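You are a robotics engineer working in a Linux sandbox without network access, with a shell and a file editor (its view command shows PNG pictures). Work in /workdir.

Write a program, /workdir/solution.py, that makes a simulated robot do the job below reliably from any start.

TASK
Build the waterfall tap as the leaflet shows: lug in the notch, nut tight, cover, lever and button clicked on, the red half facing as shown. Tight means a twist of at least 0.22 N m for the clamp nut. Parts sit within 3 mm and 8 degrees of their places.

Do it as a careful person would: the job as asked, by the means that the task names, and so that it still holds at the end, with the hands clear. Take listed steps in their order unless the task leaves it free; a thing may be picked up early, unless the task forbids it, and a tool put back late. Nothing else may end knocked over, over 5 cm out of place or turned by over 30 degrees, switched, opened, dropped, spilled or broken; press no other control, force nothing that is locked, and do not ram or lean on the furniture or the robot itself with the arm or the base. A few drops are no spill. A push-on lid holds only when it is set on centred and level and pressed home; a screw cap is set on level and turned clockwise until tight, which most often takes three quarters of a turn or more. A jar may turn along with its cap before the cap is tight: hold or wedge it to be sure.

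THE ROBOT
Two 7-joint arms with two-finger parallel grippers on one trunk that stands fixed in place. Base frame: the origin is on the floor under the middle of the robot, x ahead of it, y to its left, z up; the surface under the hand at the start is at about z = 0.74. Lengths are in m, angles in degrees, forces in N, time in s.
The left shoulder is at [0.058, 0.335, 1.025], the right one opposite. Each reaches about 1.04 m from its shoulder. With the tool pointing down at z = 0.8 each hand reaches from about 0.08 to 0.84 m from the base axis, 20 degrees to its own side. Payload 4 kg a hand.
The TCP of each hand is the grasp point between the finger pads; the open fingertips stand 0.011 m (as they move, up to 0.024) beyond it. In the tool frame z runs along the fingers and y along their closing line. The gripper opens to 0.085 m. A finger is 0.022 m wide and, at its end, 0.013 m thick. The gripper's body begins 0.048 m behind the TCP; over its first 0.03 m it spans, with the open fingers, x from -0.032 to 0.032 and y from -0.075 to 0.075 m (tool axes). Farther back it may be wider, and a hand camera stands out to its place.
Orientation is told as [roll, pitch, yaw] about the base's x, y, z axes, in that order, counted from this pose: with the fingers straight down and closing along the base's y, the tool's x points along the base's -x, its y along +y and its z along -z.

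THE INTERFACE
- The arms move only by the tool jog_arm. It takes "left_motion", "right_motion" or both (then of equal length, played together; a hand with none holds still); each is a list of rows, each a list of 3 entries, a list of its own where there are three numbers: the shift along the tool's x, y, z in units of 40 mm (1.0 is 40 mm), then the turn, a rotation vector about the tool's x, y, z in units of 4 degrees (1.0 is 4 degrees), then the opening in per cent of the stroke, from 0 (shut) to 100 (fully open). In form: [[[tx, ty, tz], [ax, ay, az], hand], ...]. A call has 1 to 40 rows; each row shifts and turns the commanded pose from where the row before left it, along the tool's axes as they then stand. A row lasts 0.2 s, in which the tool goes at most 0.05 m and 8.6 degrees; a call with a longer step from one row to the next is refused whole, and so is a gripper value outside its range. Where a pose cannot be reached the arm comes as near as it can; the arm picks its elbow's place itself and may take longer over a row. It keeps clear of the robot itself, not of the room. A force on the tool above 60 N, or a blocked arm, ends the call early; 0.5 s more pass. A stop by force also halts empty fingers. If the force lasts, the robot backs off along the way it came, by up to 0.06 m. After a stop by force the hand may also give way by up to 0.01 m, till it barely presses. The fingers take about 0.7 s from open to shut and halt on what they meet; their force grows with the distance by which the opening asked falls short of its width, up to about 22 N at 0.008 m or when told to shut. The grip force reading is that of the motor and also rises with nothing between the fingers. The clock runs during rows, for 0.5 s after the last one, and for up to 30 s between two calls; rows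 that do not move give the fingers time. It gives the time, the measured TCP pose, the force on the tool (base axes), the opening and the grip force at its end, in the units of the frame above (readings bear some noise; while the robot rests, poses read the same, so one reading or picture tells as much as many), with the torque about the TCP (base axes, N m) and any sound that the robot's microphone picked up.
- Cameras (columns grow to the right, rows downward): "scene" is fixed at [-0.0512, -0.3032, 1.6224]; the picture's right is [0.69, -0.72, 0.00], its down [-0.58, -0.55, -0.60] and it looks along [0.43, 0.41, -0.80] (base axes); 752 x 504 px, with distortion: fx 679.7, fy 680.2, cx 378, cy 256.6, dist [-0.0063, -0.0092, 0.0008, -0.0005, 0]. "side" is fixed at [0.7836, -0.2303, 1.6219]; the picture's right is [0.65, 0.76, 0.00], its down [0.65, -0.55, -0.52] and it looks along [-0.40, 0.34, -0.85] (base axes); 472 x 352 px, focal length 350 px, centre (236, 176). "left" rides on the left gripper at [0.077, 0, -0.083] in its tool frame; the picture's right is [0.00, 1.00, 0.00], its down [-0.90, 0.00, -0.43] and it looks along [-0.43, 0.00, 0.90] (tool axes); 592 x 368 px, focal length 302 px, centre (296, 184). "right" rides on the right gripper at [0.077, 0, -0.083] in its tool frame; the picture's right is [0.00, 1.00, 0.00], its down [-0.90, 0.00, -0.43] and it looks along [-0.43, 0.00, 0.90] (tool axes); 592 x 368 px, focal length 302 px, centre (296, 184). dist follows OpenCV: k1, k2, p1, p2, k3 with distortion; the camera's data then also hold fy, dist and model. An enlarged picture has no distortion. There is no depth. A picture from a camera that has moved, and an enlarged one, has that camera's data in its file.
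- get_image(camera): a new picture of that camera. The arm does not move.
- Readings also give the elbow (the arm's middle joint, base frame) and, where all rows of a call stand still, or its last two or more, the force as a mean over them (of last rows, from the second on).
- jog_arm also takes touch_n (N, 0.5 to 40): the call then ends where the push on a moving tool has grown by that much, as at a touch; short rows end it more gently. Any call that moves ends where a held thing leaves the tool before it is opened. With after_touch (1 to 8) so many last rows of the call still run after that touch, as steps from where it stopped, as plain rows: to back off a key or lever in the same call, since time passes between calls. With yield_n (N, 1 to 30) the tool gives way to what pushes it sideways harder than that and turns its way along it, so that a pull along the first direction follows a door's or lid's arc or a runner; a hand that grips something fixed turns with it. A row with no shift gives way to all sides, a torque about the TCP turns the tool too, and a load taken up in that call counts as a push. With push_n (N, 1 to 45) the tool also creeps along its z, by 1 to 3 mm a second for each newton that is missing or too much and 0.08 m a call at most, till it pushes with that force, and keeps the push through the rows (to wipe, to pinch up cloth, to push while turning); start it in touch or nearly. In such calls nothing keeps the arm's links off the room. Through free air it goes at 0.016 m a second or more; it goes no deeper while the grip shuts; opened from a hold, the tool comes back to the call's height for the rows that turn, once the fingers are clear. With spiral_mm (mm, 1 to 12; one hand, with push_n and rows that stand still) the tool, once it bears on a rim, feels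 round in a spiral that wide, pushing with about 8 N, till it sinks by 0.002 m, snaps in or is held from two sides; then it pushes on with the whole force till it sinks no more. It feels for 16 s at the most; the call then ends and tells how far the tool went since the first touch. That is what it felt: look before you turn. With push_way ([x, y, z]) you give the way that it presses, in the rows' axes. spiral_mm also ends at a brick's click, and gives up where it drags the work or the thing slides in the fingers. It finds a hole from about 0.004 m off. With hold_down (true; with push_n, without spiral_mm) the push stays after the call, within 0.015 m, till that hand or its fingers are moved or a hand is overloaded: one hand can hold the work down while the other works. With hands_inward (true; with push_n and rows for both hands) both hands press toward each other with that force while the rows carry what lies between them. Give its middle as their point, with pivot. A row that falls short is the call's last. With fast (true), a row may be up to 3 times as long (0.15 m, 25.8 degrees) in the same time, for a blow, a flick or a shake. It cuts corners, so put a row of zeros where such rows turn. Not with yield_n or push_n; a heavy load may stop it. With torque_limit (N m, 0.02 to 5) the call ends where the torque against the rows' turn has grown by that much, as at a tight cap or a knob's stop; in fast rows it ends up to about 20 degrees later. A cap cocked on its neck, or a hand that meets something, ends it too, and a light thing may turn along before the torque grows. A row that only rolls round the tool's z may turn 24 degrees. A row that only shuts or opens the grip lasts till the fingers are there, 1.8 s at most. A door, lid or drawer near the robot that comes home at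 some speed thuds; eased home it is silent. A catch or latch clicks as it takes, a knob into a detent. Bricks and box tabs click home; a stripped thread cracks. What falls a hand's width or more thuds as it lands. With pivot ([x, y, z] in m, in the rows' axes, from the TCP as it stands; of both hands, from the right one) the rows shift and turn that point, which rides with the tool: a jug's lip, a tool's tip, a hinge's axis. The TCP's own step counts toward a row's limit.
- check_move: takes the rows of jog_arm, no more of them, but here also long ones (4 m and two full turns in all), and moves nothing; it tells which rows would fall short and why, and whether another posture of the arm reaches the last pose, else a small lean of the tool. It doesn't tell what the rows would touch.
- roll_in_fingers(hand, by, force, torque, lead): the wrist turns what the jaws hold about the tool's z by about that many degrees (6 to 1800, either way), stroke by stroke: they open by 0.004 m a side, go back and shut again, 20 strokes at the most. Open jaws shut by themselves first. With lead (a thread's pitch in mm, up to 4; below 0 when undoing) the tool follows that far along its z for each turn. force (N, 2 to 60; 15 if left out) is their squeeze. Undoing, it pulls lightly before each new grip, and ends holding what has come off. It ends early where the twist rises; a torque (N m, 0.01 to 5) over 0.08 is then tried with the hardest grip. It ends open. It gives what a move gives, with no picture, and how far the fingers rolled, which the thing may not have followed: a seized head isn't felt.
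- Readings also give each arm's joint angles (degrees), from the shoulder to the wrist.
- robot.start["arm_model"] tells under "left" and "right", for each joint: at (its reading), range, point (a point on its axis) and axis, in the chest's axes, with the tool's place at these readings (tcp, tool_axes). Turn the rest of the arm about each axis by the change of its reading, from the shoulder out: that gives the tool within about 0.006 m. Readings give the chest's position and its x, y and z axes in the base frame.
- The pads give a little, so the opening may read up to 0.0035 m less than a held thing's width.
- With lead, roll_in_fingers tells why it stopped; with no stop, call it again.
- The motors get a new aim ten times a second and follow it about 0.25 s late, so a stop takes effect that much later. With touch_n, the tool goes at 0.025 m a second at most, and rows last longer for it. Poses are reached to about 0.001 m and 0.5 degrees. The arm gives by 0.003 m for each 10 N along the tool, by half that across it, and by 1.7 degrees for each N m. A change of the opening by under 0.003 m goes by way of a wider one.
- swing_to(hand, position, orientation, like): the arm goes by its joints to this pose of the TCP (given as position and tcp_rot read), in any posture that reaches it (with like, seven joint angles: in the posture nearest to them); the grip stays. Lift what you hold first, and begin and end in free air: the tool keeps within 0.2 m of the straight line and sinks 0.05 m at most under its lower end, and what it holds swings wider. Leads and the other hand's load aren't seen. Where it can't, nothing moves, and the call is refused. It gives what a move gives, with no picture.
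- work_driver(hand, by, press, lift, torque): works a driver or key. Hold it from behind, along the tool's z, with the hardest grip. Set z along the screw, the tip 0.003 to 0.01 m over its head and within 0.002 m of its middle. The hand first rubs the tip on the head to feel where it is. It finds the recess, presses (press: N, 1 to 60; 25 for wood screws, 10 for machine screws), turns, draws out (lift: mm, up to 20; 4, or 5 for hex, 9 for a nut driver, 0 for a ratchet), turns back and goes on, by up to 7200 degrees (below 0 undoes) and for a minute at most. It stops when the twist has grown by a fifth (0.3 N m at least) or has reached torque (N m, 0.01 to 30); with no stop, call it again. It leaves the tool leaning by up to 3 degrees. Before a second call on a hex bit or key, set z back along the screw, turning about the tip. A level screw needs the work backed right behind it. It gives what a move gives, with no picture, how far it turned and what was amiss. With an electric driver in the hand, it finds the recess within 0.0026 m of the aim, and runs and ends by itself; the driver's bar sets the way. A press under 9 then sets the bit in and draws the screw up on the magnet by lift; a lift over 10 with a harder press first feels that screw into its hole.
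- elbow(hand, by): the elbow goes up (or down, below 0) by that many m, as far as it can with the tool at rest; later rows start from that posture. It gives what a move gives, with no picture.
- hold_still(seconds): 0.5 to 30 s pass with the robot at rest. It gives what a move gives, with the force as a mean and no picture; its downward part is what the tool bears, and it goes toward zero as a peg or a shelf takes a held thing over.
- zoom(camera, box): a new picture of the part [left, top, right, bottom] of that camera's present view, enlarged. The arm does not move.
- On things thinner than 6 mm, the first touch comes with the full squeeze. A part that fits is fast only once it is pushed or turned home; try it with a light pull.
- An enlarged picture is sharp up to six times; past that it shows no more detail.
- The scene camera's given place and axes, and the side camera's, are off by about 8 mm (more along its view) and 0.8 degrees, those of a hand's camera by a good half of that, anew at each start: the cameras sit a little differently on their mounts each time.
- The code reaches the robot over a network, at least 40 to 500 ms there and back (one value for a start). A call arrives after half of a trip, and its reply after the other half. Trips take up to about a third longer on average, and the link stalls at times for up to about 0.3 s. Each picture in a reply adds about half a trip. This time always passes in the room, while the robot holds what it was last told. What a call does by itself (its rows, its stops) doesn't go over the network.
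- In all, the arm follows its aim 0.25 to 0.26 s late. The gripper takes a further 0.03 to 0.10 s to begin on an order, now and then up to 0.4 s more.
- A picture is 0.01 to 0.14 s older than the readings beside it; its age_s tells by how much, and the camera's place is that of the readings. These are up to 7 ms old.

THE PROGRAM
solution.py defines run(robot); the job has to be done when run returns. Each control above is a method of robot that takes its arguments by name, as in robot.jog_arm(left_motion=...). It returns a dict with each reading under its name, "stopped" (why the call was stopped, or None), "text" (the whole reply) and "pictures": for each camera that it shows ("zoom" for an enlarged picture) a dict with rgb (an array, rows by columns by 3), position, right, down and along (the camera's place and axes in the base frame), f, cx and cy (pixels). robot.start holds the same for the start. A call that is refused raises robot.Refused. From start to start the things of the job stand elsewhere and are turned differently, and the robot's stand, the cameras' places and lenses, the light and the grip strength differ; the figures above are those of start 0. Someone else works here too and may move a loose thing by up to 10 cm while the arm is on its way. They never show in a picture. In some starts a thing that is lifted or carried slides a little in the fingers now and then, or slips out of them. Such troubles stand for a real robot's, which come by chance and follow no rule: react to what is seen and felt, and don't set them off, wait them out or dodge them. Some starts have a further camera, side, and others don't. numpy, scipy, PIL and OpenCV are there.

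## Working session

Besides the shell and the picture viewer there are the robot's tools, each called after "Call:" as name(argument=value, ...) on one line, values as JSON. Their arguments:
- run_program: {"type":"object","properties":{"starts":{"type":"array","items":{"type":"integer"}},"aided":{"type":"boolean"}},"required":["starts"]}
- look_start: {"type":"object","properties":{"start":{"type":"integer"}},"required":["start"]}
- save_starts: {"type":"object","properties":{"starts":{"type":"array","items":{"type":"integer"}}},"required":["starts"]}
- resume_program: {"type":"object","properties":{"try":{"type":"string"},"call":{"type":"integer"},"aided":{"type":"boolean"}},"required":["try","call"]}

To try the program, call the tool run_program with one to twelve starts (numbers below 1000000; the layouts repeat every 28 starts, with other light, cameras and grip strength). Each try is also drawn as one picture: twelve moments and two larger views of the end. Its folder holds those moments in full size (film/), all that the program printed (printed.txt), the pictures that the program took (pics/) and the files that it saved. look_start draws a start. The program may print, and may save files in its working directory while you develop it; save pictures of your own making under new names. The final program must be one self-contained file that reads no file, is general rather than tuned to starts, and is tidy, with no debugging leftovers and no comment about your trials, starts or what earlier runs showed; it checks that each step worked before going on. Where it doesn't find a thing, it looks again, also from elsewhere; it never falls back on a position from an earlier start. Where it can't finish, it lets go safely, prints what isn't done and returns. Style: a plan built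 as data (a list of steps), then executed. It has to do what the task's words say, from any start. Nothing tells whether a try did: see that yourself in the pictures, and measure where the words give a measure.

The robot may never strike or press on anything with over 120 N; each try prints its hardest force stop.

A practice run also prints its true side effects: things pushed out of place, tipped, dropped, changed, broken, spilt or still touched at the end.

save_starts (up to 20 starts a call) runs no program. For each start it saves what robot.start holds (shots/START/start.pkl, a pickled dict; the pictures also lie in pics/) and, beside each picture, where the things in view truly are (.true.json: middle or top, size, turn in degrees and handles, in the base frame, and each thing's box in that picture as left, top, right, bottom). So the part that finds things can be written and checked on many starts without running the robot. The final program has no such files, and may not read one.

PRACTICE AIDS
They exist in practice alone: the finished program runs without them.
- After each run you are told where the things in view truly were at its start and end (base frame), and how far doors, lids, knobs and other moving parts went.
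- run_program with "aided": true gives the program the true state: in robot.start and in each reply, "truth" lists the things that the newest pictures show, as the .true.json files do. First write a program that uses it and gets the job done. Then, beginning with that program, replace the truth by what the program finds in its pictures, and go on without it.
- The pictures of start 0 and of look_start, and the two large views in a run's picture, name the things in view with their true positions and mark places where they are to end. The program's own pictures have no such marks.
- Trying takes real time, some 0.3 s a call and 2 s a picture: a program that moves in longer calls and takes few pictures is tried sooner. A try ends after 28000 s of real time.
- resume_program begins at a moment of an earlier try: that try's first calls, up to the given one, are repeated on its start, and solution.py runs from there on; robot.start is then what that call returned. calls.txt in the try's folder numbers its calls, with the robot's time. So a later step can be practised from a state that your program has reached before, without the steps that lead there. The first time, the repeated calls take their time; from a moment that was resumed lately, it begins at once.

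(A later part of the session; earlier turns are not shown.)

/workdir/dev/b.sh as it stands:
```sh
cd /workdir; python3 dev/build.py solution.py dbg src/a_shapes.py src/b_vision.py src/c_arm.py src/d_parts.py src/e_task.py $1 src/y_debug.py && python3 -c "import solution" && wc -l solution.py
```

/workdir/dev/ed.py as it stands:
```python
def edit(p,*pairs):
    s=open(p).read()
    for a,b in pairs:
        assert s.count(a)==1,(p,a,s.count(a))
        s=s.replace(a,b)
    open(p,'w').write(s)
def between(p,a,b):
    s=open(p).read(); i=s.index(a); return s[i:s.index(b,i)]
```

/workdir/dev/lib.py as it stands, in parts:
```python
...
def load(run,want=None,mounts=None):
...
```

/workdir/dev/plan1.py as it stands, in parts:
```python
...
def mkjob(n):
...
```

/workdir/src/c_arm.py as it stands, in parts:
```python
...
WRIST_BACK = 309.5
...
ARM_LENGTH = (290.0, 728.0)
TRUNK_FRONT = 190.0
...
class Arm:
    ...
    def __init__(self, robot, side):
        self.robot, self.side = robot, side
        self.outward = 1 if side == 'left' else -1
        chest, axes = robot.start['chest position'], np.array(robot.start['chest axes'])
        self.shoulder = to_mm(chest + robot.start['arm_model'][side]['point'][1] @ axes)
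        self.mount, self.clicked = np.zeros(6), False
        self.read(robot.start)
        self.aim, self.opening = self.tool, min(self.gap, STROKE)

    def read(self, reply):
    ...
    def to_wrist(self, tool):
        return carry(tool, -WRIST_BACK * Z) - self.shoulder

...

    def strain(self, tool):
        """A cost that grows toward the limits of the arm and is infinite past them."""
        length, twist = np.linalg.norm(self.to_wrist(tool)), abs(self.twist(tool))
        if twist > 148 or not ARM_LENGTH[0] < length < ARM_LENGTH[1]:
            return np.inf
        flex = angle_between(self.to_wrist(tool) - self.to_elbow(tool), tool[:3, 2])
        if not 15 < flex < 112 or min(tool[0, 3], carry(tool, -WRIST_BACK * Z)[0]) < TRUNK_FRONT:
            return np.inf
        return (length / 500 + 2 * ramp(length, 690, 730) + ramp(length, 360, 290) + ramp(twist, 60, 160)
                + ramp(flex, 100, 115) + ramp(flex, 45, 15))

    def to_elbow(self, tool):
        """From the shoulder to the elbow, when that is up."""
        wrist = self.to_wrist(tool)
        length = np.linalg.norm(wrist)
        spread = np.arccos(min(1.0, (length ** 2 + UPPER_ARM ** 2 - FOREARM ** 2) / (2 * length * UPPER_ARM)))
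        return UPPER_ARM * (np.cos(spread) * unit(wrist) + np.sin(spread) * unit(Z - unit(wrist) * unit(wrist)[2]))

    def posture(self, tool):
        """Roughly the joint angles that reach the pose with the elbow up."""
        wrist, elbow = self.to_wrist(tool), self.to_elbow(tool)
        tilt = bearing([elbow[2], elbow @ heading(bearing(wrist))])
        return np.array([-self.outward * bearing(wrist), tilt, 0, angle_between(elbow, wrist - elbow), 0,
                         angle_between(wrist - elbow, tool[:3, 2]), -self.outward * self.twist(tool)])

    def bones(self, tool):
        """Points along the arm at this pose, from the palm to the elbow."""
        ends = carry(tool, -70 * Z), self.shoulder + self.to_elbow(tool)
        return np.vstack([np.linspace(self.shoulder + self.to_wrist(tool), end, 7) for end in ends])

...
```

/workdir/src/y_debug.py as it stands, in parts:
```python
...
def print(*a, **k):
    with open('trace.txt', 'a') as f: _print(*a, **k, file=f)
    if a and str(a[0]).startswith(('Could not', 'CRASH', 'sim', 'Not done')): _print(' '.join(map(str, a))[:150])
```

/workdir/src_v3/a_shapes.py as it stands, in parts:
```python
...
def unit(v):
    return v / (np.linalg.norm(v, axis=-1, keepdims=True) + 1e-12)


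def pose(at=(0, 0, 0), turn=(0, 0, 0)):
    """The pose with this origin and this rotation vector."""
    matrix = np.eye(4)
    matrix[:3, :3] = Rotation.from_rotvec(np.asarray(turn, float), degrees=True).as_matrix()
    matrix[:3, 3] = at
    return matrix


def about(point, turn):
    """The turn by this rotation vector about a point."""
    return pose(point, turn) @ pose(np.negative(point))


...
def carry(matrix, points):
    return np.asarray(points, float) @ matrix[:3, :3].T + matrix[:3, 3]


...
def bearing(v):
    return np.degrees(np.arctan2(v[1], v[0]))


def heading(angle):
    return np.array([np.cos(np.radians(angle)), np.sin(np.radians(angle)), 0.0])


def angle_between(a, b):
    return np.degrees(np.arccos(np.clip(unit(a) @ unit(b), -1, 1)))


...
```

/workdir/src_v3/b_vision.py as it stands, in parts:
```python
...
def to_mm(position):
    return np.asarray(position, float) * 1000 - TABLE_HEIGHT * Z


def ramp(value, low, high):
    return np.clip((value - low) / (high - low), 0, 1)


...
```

View /workdir/runs/027_start9/film.png

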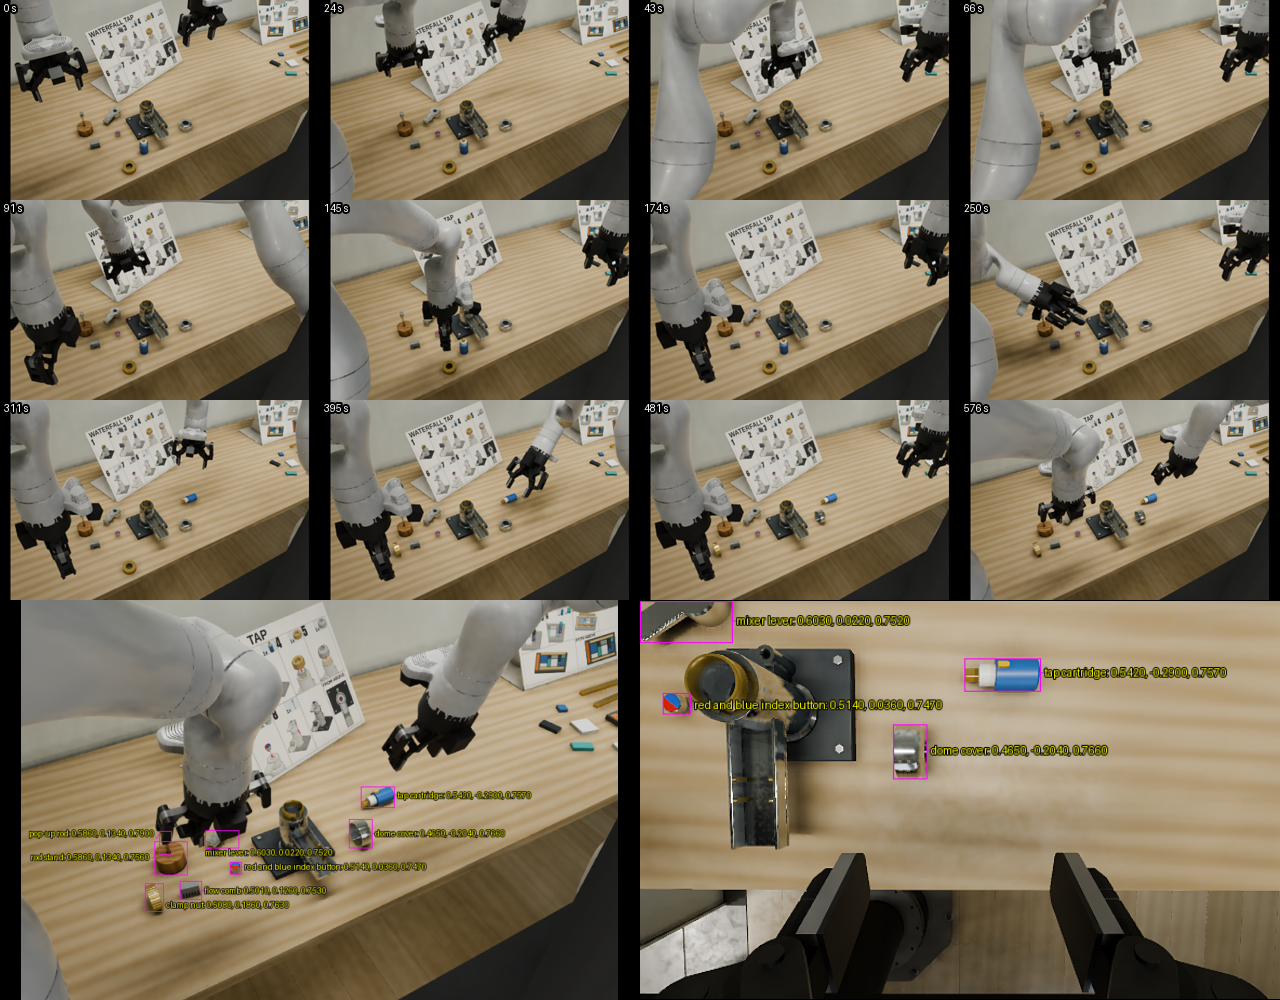

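```bash
cd /workdir; python3 - <<'E'
import pickle,numpy as np
np.set_printoptions(suppress=True,linewidth=200)
for r,ts in (('027_start2',(396,561)),('027_start9',(374,516)),('027_start25',(369,426))):
    D=pickle.load(open(f'runs/{r}/log.pkl','rb')); print(r,D['things']['tap'][:2,3].round())
    for t in ts:
        for e in D['elbow']:
            if e[1]=='left' and t-22<e[0]<t+1: print('  ',e[0],np.round(e[2],2),np.round(e[3]),e[4],e[5])
        print()
import json
s=pickle.load(open('shots/2/start.pkl','rb')); m=s['arm_model']['left']; print({k:(np.round(v,3).tolist()) for k,v in m.items()})
E
```

```text
027_start2 [504.  20.]
   375.2 [0.37 0.17 1.26] [29. 56. -2. 91. 70. 45. 49.] [656. 215.  26.] -93
   376.8 [0.37 0.17 1.26] [28. 56. -2. 91. 70. 45. 49.] [657. 216.  26.] -93
   378.3 [0.37 0.17 1.26] [28. 56. -2. 91. 69. 46. 49.] [658. 215.  28.] -93
   379.9 [0.37 0.17 1.26] [28. 56. -2. 90. 69. 46. 49.] [658. 215.  27.] -93
   381.5 [0.37 0.17 1.26] [28. 56. -2. 91. 70. 45. 49.] [658. 216.  28.] -93
   383.2 [0.37 0.17 1.26] [28. 56. -2. 91. 69. 45. 49.] [658. 215.  28.] -93
   384.9 [0.37 0.17 1.26] [28. 56. -2. 91. 69. 45. 49.] [658. 215.  28.] -93
   387.1 [0.36 0.17 1.27] [28. 54. -3. 91. 68. 46. 51.] [658. 215.  43.] -93
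   389.4 [0.33 0.17 1.31] [31. 48. -6. 92. 63. 53. 54.] [625. 182.  96.] -88
   395.5 [0.22 0.57 1.33] [-55.  45. -64. 117.   3.  16.  71.] [539. 238. 179.] -66

   539.7 [0.28 0.16 1.34] [ 39.  41. -21. 102.  47.  67.  33.] [418. 109. 107.] -55
   541.2 [0.28 0.16 1.34] [ 39.  41. -21. 102.  47.  67.  33.] [418. 110. 107.] -55
   542.9 [0.28 0.16 1.34] [ 39.  41. -21. 102.  46.  67.  33.] [417. 110. 108.] -55
   544.4 [0.28 0.16 1.34] [ 39.  41. -21. 102.  46.  67.  33.] [417. 110. 108.] -55
   546.0 [0.28 0.16 1.34] [ 39.  41. -21. 102.  47.  67.  33.] [416. 110. 106.] -55
   547.6 [0.28 0.16 1.34] [ 39.  41. -21. 102.  47.  67.  33.] [417. 110. 108.] -55
   549.0 [0.28 0.16 1.34] [ 39.  41. -21. 102.  46.  67.  33.] [417. 110. 108.] -55
   552.5 [0.26 0.18 1.36] [ 38.  37. -23. 100.  44.  72.  38.] [418. 110. 151.] -55
   554.9 [0.24 0.18 1.37] [ 41.  34. -24.  92.  40.  82.  41.] [400.  77. 210.] -51
   561.0 [0.2  0.57 1.34] [-58.  43. -45. 118. -53.  32. 132.] [522. 285. 178.] -75

027_start9 [505. -80.]
   357.1 [0.36 0.48 1.29] [-25.  52. -17. 104. -47.  50. 142.] [504. 212.  65.] -92
   359.0 [0.36 0.48 1.27] [-25.  55. -17. 104. -47.  47. 144.] [504. 210.  45.] -92
   360.4 [0.36 0.48 1.27] [-25.  54. -17. 104. -47.  48. 144.] [504. 210.  46.] -92
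   361.7 [0.36 0.48 1.27] [-25.  54. -17. 104. -47.  48. 144.] [504. 210.  46.] -92
   363.1 [0.37 0.48 1.27] [-25.  54. -17. 104. -47.  48. 144.] [505. 210.  46.] -92
   364.5 [0.37 0.48 1.27] [-25.  54. -17. 104. -47.  48. 144.] [505. 209.  47.] -92
   365.8 [0.37 0.48 1.27] [-25.  54. -17. 104. -47.  48. 144.] [504. 209.  47.] -92
   369.7 [0.37 0.49 1.26] [-25.  57. -18. 103. -47.  46. 146.] [506. 206.  30.] -92
   370.7 [0.37 0.49 1.26] [-25.  57. -18. 103. -47.  46. 146.] [506. 206.  30.] -92
   373.8 [0.35 0.48 1.3 ] [-26.  50. -13. 102. -44.  55. 143.] [504. 240.  82.] -97
   374.7 [0.35 0.48 1.3 ] [-26.  50. -13. 102. -44.  55. 143.] [504. 240.  82.] -97

   495.8 [0.3  0.12 1.3 ] [42. 50.  7. 78. 29. 62. 67.] [581. 117. 105.] -70
   497.1 [0.3  0.12 1.3 ] [42. 49.  7. 78. 29. 63. 68.] [581. 117. 107.] -70
   498.7 [0.3  0.12 1.3 ] [42. 49.  7. 77. 29. 63. 68.] [581. 117. 108.] -70
   500.1 [0.3  0.12 1.3 ] [42. 50.  7. 77. 29. 63. 68.] [583. 118. 107.] -70
   501.4 [0.3  0.12 1.3 ] [42. 50.  7. 77. 29. 63. 68.] [582. 117. 107.] -70
   502.8 [0.3  0.12 1.3 ] [42. 49.  7. 77. 29. 63. 68.] [581. 117. 109.] -70
   504.0 [0.3  0.12 1.3 ] [42. 49.  7. 77. 29. 63. 68.] [581. 117. 109.] -70
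   507.3 [0.29 0.13 1.32] [42. 46.  6. 75. 29. 68. 70.] [582. 118. 151.] -70
   509.5 [0.27 0.13 1.33] [45. 43.  7. 69. 27. 77. 72.] [565.  86. 210.] -66
   515.7 [0.29 0.47 1.35] [-31.  39. -15. 124. -84.  44. 159.] [519. 235. 138.] -70

027_start25 [455. -80.]
   348.9 [0.37 0.39 1.3 ] [-10.  49. -15. 113. -48.  42. -33.] [422. 128.  43.] 88
   350.9 [0.38 0.39 1.29] [-10.  51. -15. 112. -48.  40. -32.] [423. 127.  27.] 88
   352.3 [0.38 0.39 1.29] [-10.  51. -15. 112. -48.  40. -32.] [423. 127.  27.] 88
   353.6 [0.38 0.39 1.29] [-10.  51. -15. 113. -48.  40. -32.] [422. 127.  27.] 88
   355.0 [0.38 0.39 1.29] [-10.  51. -15. 112. -48.  40. -32.] [423. 128.  28.] 88
   356.3 [0.38 0.39 1.29] [-10.  51. -15. 113. -48.  40. -32.] [422. 128.  28.] 88
   357.7 [0.38 0.39 1.29] [-10.  51. -15. 113. -48.  40. -32.] [422. 127.  27.] 88
   359.4 [0.38 0.39 1.29] [-10.  51. -15. 112. -48.  40. -32.] [422. 127.  27.] 88
   361.3 [0.37 0.39 1.3 ] [-10.  49. -14. 112. -48.  42. -34.] [423. 128.  44.] 88
   363.5 [0.33 0.4  1.34] [-13.  42. -11. 110. -42.  53. -38.] [434. 172.  95.] 82
   369.4 [0.26 0.48 1.36] [-34.  37. -48. 117. -32.  38.  76.] [418. 116. 182.] -45

   405.3 [0.38 0.28 1.29] [ 11.  51. -16. 106. -37.  48. -37.] [328.  16.  43.] 79
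   407.2 [0.39 0.27 1.28] [ 11.  53. -16. 106. -37.  46. -36.] [328.  16.  27.] 79
   408.6 [0.39 0.27 1.28] [ 11.  53. -16. 106. -37.  46. -36.] [329.  16.  27.] 79
   410.0 [0.39 0.27 1.28] [ 11.  53. -16. 106. -37.  46. -36.] [329.  16.  26.] 79
   411.3 [0.39 0.27 1.28] [ 11.  53. -16. 106. -37.  46. -36.] [330.  17.  27.] 79
   412.7 [0.39 0.27 1.28] [ 11.  53. -16. 106. -37.  46. -36.] [329.  17.  27.] 79
   413.9 [0.39 0.27 1.28] [ 11.  53. -16. 106. -37.  46. -36.] [329.  17.  27.] 79
   415.9 [0.39 0.27 1.28] [ 11.  53. -16. 106. -37.  46. -36.] [329.  17.  27.] 79
   417.9 [0.38 0.28 1.29] [ 11.  51. -16. 106. -37.  48. -37.] [329.  16.  42.] 79
   420.1 [0.36 0.29 1.32] [  8.  46. -14. 102. -33.  59. -40.] [362.  50.  93.] 74
   426.1 [0.27 0.48 1.36] [-33.  39. -54. 118. -26.  34.  82.] [403.  91. 182.] -57
Traceback (most recent call last):
  File "<stdin>", line 10, in <module>
numpy._core._exceptions._UFuncOutputCastingError: Cannot cast ufunc 'multiply' output from dtype('float64') to dtype('bool') with casting rule 'same_kind'
```

```bash
cd /workdir; ls runs/026_start21; head -c 600 runs/026_start21/calls.txt; echo; grep -l "leant" runs/02*/*.txt; python3 - <<'E'
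import pickle,numpy as np,glob
for r in sorted(glob.glob('runs/02[456]*')):
    D=pickle.load(open(f'{r}/log.pkl','rb')); ty=D['things']['tap'][1,3]
    E=[e for e in D['elbow'] if e[1]=='left']; y=np.array([e[2][1]*1000-ty for e in E]); i=y[3:].argmax()+3
    tags={l['time']:l['tag'] for l in D['log']}; t=min(tags,key=lambda t:abs(t-E[i][0]))
    print(r[5:],round(ty),'start',round(y[0]),'max',round(y[i]),E[i][0],tags[t],np.round(E[i][3]),E[i][4])
E
```

```text
calls.txt
film
film.png
log.pkl
pics
printed.txt
solution.py
trace.txt
1 6.5 s jog_arm
2 6.6 s get_image
3 13.2 s jog_arm
4 14.5 s jog_arm
5 20.8 s swing_to
6 22.0 s jog_arm
7 22.2 s get_image
8 25.2 s jog_arm
9 25.3 s get_image
10 27.4 s jog_arm
11 27.5 s get_image
12 30.2 s jog_arm
13 30.3 s get_image
14 32.9 s jog_arm
15 33.1 s get_image
16 36.2 s jog_arm
17 42.4 s jog_arm
18 42.6 s zoom
19 46.6 s jog_arm
20 46.8 s zoom
21 50.3 s jog_arm
22 50.4 s zoom
23 53.7 s jog_arm
24 53.8 s zoom
25 57.6 s jog_arm
26 59.1 s jog_arm
27 61.5 s swing_to
28 62.8 s jog_arm
29 64.2 s jog_arm
30 64.4 s zoom
31 67.2 s jog_arm
32 67.4 s zoom
33 70.2 s jog_arm
34 76.3 s jog_arm
35 
runs/027_start2/trace.txt
runs/027_start25/trace.txt
runs/027_start9/trace.txt
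024_start10 20 start 201 max 472 738.2 seated lever [ 70. -24.  42. 120.  16.  79.  75.] [261. 312. 302.]
024_start13 -80 start 365 max 528 543.5 pick comb [ 79. -17.  39. 118.  11.  75.  85.] [259. 230. 300.]
024_start15 20 start 311 max 417 965.8 seated rod [ 50. -19.  31. 121.  10.  76. -22.] [258. 314. 298.]
024_start18 -81 start 463 max 479 756.6 pick button [ 50. -12.  18. 118.   4.  73.  96.] [261. 227. 300.]
024_start2 20 start 374 max 404 301.0 seated comb [ 45. -18.  28. 120.   8.  75.  89.] [259. 311. 299.]
024_start8 -130 start 450 max 515 802.0 pick button [ 63.  -8.  23. 115.   3.  72.  98.] [259. 180. 298.]
025_start14 -30 start 371 max 410 943.0 seated rod [ 27. -14.  10. 119.   2.  75. -17.] [259. 279. 301.]
025_start17 -80 start 413 max 499 192.5 survey [ 64. -13.  30. 118.   7.  74. -37.] [262. 230. 298.]
025_start19 20 start 382 max 417 376.5 survey [ 51. -19.  31. 120.  10.  76. -24.] [260. 310. 300.]
025_start20 -30 start 375 max 469 187.0 find lever [ 56. -18.  30. 120.   9.  75. -29.] [259. 280. 300.]
025_start21 69 start 458 max 390 312.3 survey [ 59. -21.  36. 120.  12.  76. -27.] [260. 310. 300.]
025_start22 -80 start 369 max 493 186.0 survey [ 60. -13.  26. 118.   6.  74. -36.] [259. 229. 298.]
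025_start23 20 start 326 max 385 331.4 find lever [ 36. -17.  22. 120.   7.  75. -17.] [259. 311. 300.]
025_start24 -80 start 434 max 503 203.4 find lever [ 66. -14.  31. 118.   7.  74. -38.] [259. 231. 299.]
026_start17 -80 start 413 max 453 78.1 cal [ 30. -10.   3. 116.   1.  74. -78.] [260. 227. 302.]
026_start19 20 start 382 max 375 929.2 seated rod [ 33. -16.  20. 120.   5.  75. -15.] [260. 310. 300.]
026_start20 -30 start 375 max 453 340.3 seated cartridge [ 52. -16.  28. 119.   8.  76. -42.] [262. 280. 302.]
026_start21 69 start 458 max 334 518.6 pick cartridge [-30.  20. -31. 116.  11.  60.  -9.] [339. 362. 168.]
026_start22 -80 start 369 max 476 1048.7 seated rod [ 47. -12.  17. 117.   3.  74. -32.] [260. 229. 301.]
026_start23 20 start 326 max 399 1211.9 seated rod [ 43. -18.  26. 120.   8.  76. -19.] [260. 311. 302.]
026_start24 -80 start 434 max 498 680.1 insert lever [  36.  -19.   19.  111.  -17.   54. -110.] [380. 159. 430.]
026_start25 -80 start 432 max 474 394.0 seated nut [ 47. -11.  16. 118.   3.  73. -31.] [262. 228. 298.]
026_start26 -30 start 359 max 413 585.4 pick lever [ 29. -14.  12. 119.   3.  74.  58.] [263. 281. 300.]
026_start27 -130 start 429 max 504 166.3 find cover [ 47.  -7.   9. 114.   1.  73.  56.] [260. 180. 300.]
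```

```bash
cd /workdir; python3 - <<'E'
exec(open('dev/ed.py').read())
C='src/c_arm.py'
edit(C,
(between(C,"    def strain(","    def to_elbow"),'''    def strain(self, tool):
        """A cost that grows toward the limits of the arm and is infinite past them."""
        length, twist = np.linalg.norm(self.to_wrist(tool)), abs(self.twist(tool))
        wrist = carry(tool, -WRIST_BACK * Z)
        if twist > 148 or not ARM_LENGTH[0] < length < ARM_LENGTH[1]:
            return np.inf
        if min(tool[0, 3], wrist[0]) < TRUNK_FRONT or wrist[1] > self.leftmost:
            return np.inf
        roll, flex, turn = np.abs(self.posture(tool)[4:])
        if not 15 < flex < 112 or turn > 150:
            return np.inf
        return (length / 500 + 2 * ramp(length, 690, 730) + ramp(length, 360, 290) + ramp(max(twist, turn), 60, 160)
                + ramp(flex, 100, 115) + ramp(flex, 45, 15) + ramp(roll, 90, 120))

'''),
(between(C,"        tilt = bearing([elbow[2]","    def bones"),'''        forearm, hinge = unit(wrist - elbow), heading(bearing(wrist) + 90)
        knuckle = unit(np.cross(forearm, tool[:3, 2]))
        turn = bearing([-knuckle @ tool[:3, 1], -knuckle @ tool[:3, 0]]) + 12 * self.outward
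        turn = self.twist(tool) + (turn - self.twist(tool) + 180) % 360 - 180
        return np.array([-self.outward * bearing(wrist), bearing([elbow[2], elbow @ heading(bearing(wrist))]), 0,
                         angle_between(elbow, forearm), self.outward * bearing([knuckle @ hinge, knuckle @ np.cross(hinge, forearm)]),
                         angle_between(forearm, tool[:3, 2]), -self.outward * turn])

'''),
("        self.mount, self.clicked = np.zeros(6), False\n","        self.mount, self.clicked, self.leftmost = np.zeros(6), False, np.inf\n"),
)
E
cat > dev/fk.py <<'E'
src=open('dev/plan1.py').read().split("if __name__")[0]; exec(src)
job=mkjob(2); st=job.robot.start
for arm in job.arms:
    m=st['arm_model'][arm.side]; print([ (a,r) for a,r in zip(m['at'],m['range'])])
    def fk(q):
        T=np.eye(4)
        for at,p,ax,qq in zip(m['at'],m['point'],m['axis'],q): T=T@about(1000*np.array(p),(qq-at)*np.array(ax))
        t=pose(1000*np.array(m['tcp'])); t[:3,:3]=np.array(m['tool_axes']).T
        c=pose(to_mm(st['chest position'])); c[:3,:3]=np.array(st['chest axes']).T
        return c@T@t
    print(np.abs(fk(m['at'])-arm.tool).max())
    for q in ([10,30,0,90,0,60,20],[10,30,0,90,40,60,20],[-10,40,0,100,-80,90,-100],[20,40,0,100,90,90,100],[20,40,0,80,-50,40,140]):
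        print(q,arm.posture(fk(q)).round(),round(arm.twist(fk(q))))
E
python3 dev/fk.py
```

```text
[(-22.47, [-175.0, 175.0]), (20.31, [-126.0, 126.0]), (-64.2, [-175.0, 175.0]), (81.46, [2.0, 145.0]), (18.21, [-175.0, 175.0]), (89.32, [-117.0, 117.0]), (139.55, [-175.0, 175.0])]
0.20000000000015916
[10, 30, 0, 90, 0, 60, 20] [ 11.  30.   0.  89.   0.  60. -31.] -7
[10, 30, 0, 90, 40, 60, 20] [ 11.  30.   0.  89. -40.  61. -32.] -28
[-10, 40, 0, 100, -80, 90, -100] [  -9.   40.    0.  100.   81.   90. -272.] 156
[20, 40, 0, 100, 90, 90, 100] [ 21.  40.   0.  99. -90.  90. 248.] -137
[20, 40, 0, 80, -50, 40, 140] [ 21.  40.   0.  79.  49.  40. 209.] -94
[(3.08, [-175.0, 175.0]), (22.3, [-126.0, 126.0]), (-38.75, [-175.0, 175.0]), (80.37, [2.0, 145.0]), (13.88, [-175.0, 175.0]), (82.12, [-117.0, 117.0]), (138.36, [-175.0, 175.0])]
0.22208000000000538
[10, 30, 0, 90, 0, 60, 20] [ 11.  30.   0.  90.   0.  60. -31.] 7
[10, 30, 0, 90, 40, 60, 20] [ 11.  30.   0.  90. -40.  60. -31.] 28
[-10, 40, 0, 100, -80, 90, -100] [  -9.   40.    0.  100.   81.   89. -272.] -156
[20, 40, 0, 100, 90, 90, 100] [ 21.  40.   0. 100. -89.  90. 248.] 137
[20, 40, 0, 80, -50, 40, 140] [ 21.  40.   0.  80.  50.  40. 209.] 93
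```

```bash
cd /workdir; python3 - <<'E'
exec(open('dev/ed.py').read())
edit('src/c_arm.py',("-knuckle @ tool[:3, 0]]) + 12","knuckle @ tool[:3, 0]]) + 12"),("knuckle @ np.cross(hinge, forearm)]","knuckle @ np.cross(forearm, hinge)]"))
E
python3 dev/fk.py | grep -v "^\[(" ; sed -n '/def posture/,/def bones/p' src/c_arm.py
```

```text
0.20000000000015916
[10, 30, 0, 90, 0, 60, 20] [11. 30.  0. 89. -0. 60.  7.] -7
[10, 30, 0, 90, 40, 60, 20] [11. 30.  0. 89. 40. 61.  8.] -28
[-10, 40, 0, 100, -80, 90, -100] [  -9.   40.    0.  100.  -81.   90. -112.] 156
[20, 40, 0, 100, 90, 90, 100] [21. 40.  0. 99. 90. 90. 88.] -137
[20, 40, 0, 80, -50, 40, 140] [ 21.  40.   0.  79. -49.  40. 127.] -94
0.22208000000000538
[10, 30, 0, 90, 0, 60, 20] [11. 30.  0. 90. -0. 60.  7.] 7
[10, 30, 0, 90, 40, 60, 20] [11. 30.  0. 90. 40. 60.  7.] 28
[-10, 40, 0, 100, -80, 90, -100] [  -9.   40.    0.  100.  -81.   89. -112.] -156
[20, 40, 0, 100, 90, 90, 100] [ 21.  40.   0. 100.  89.  90.  88.] 137
[20, 40, 0, 80, -50, 40, 140] [ 21.  40.   0.  80. -50.  40. 127.] 93
    def posture(self, tool):
        """Roughly the joint angles that reach the pose with the elbow up."""
        wrist, elbow = self.to_wrist(tool), self.to_elbow(tool)
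        forearm, hinge = unit(wrist - elbow), heading(bearing(wrist) + 90)
        knuckle = unit(np.cross(forearm, tool[:3, 2]))
        turn = bearing([-knuckle @ tool[:3, 1], knuckle @ tool[:3, 0]]) + 12 * self.outward
        turn = self.twist(tool) + (turn - self.twist(tool) + 180) % 360 - 180
        return np.array([-self.outward * bearing(wrist), bearing([elbow[2], elbow @ heading(bearing(wrist))]), 0,
                         angle_between(elbow, forearm), self.outward * bearing([knuckle @ hinge, knuckle @ np.cross(forearm, hinge)]),
                         angle_between(forearm, tool[:3, 2]), -self.outward * turn])

    def bones(self, tool):
```

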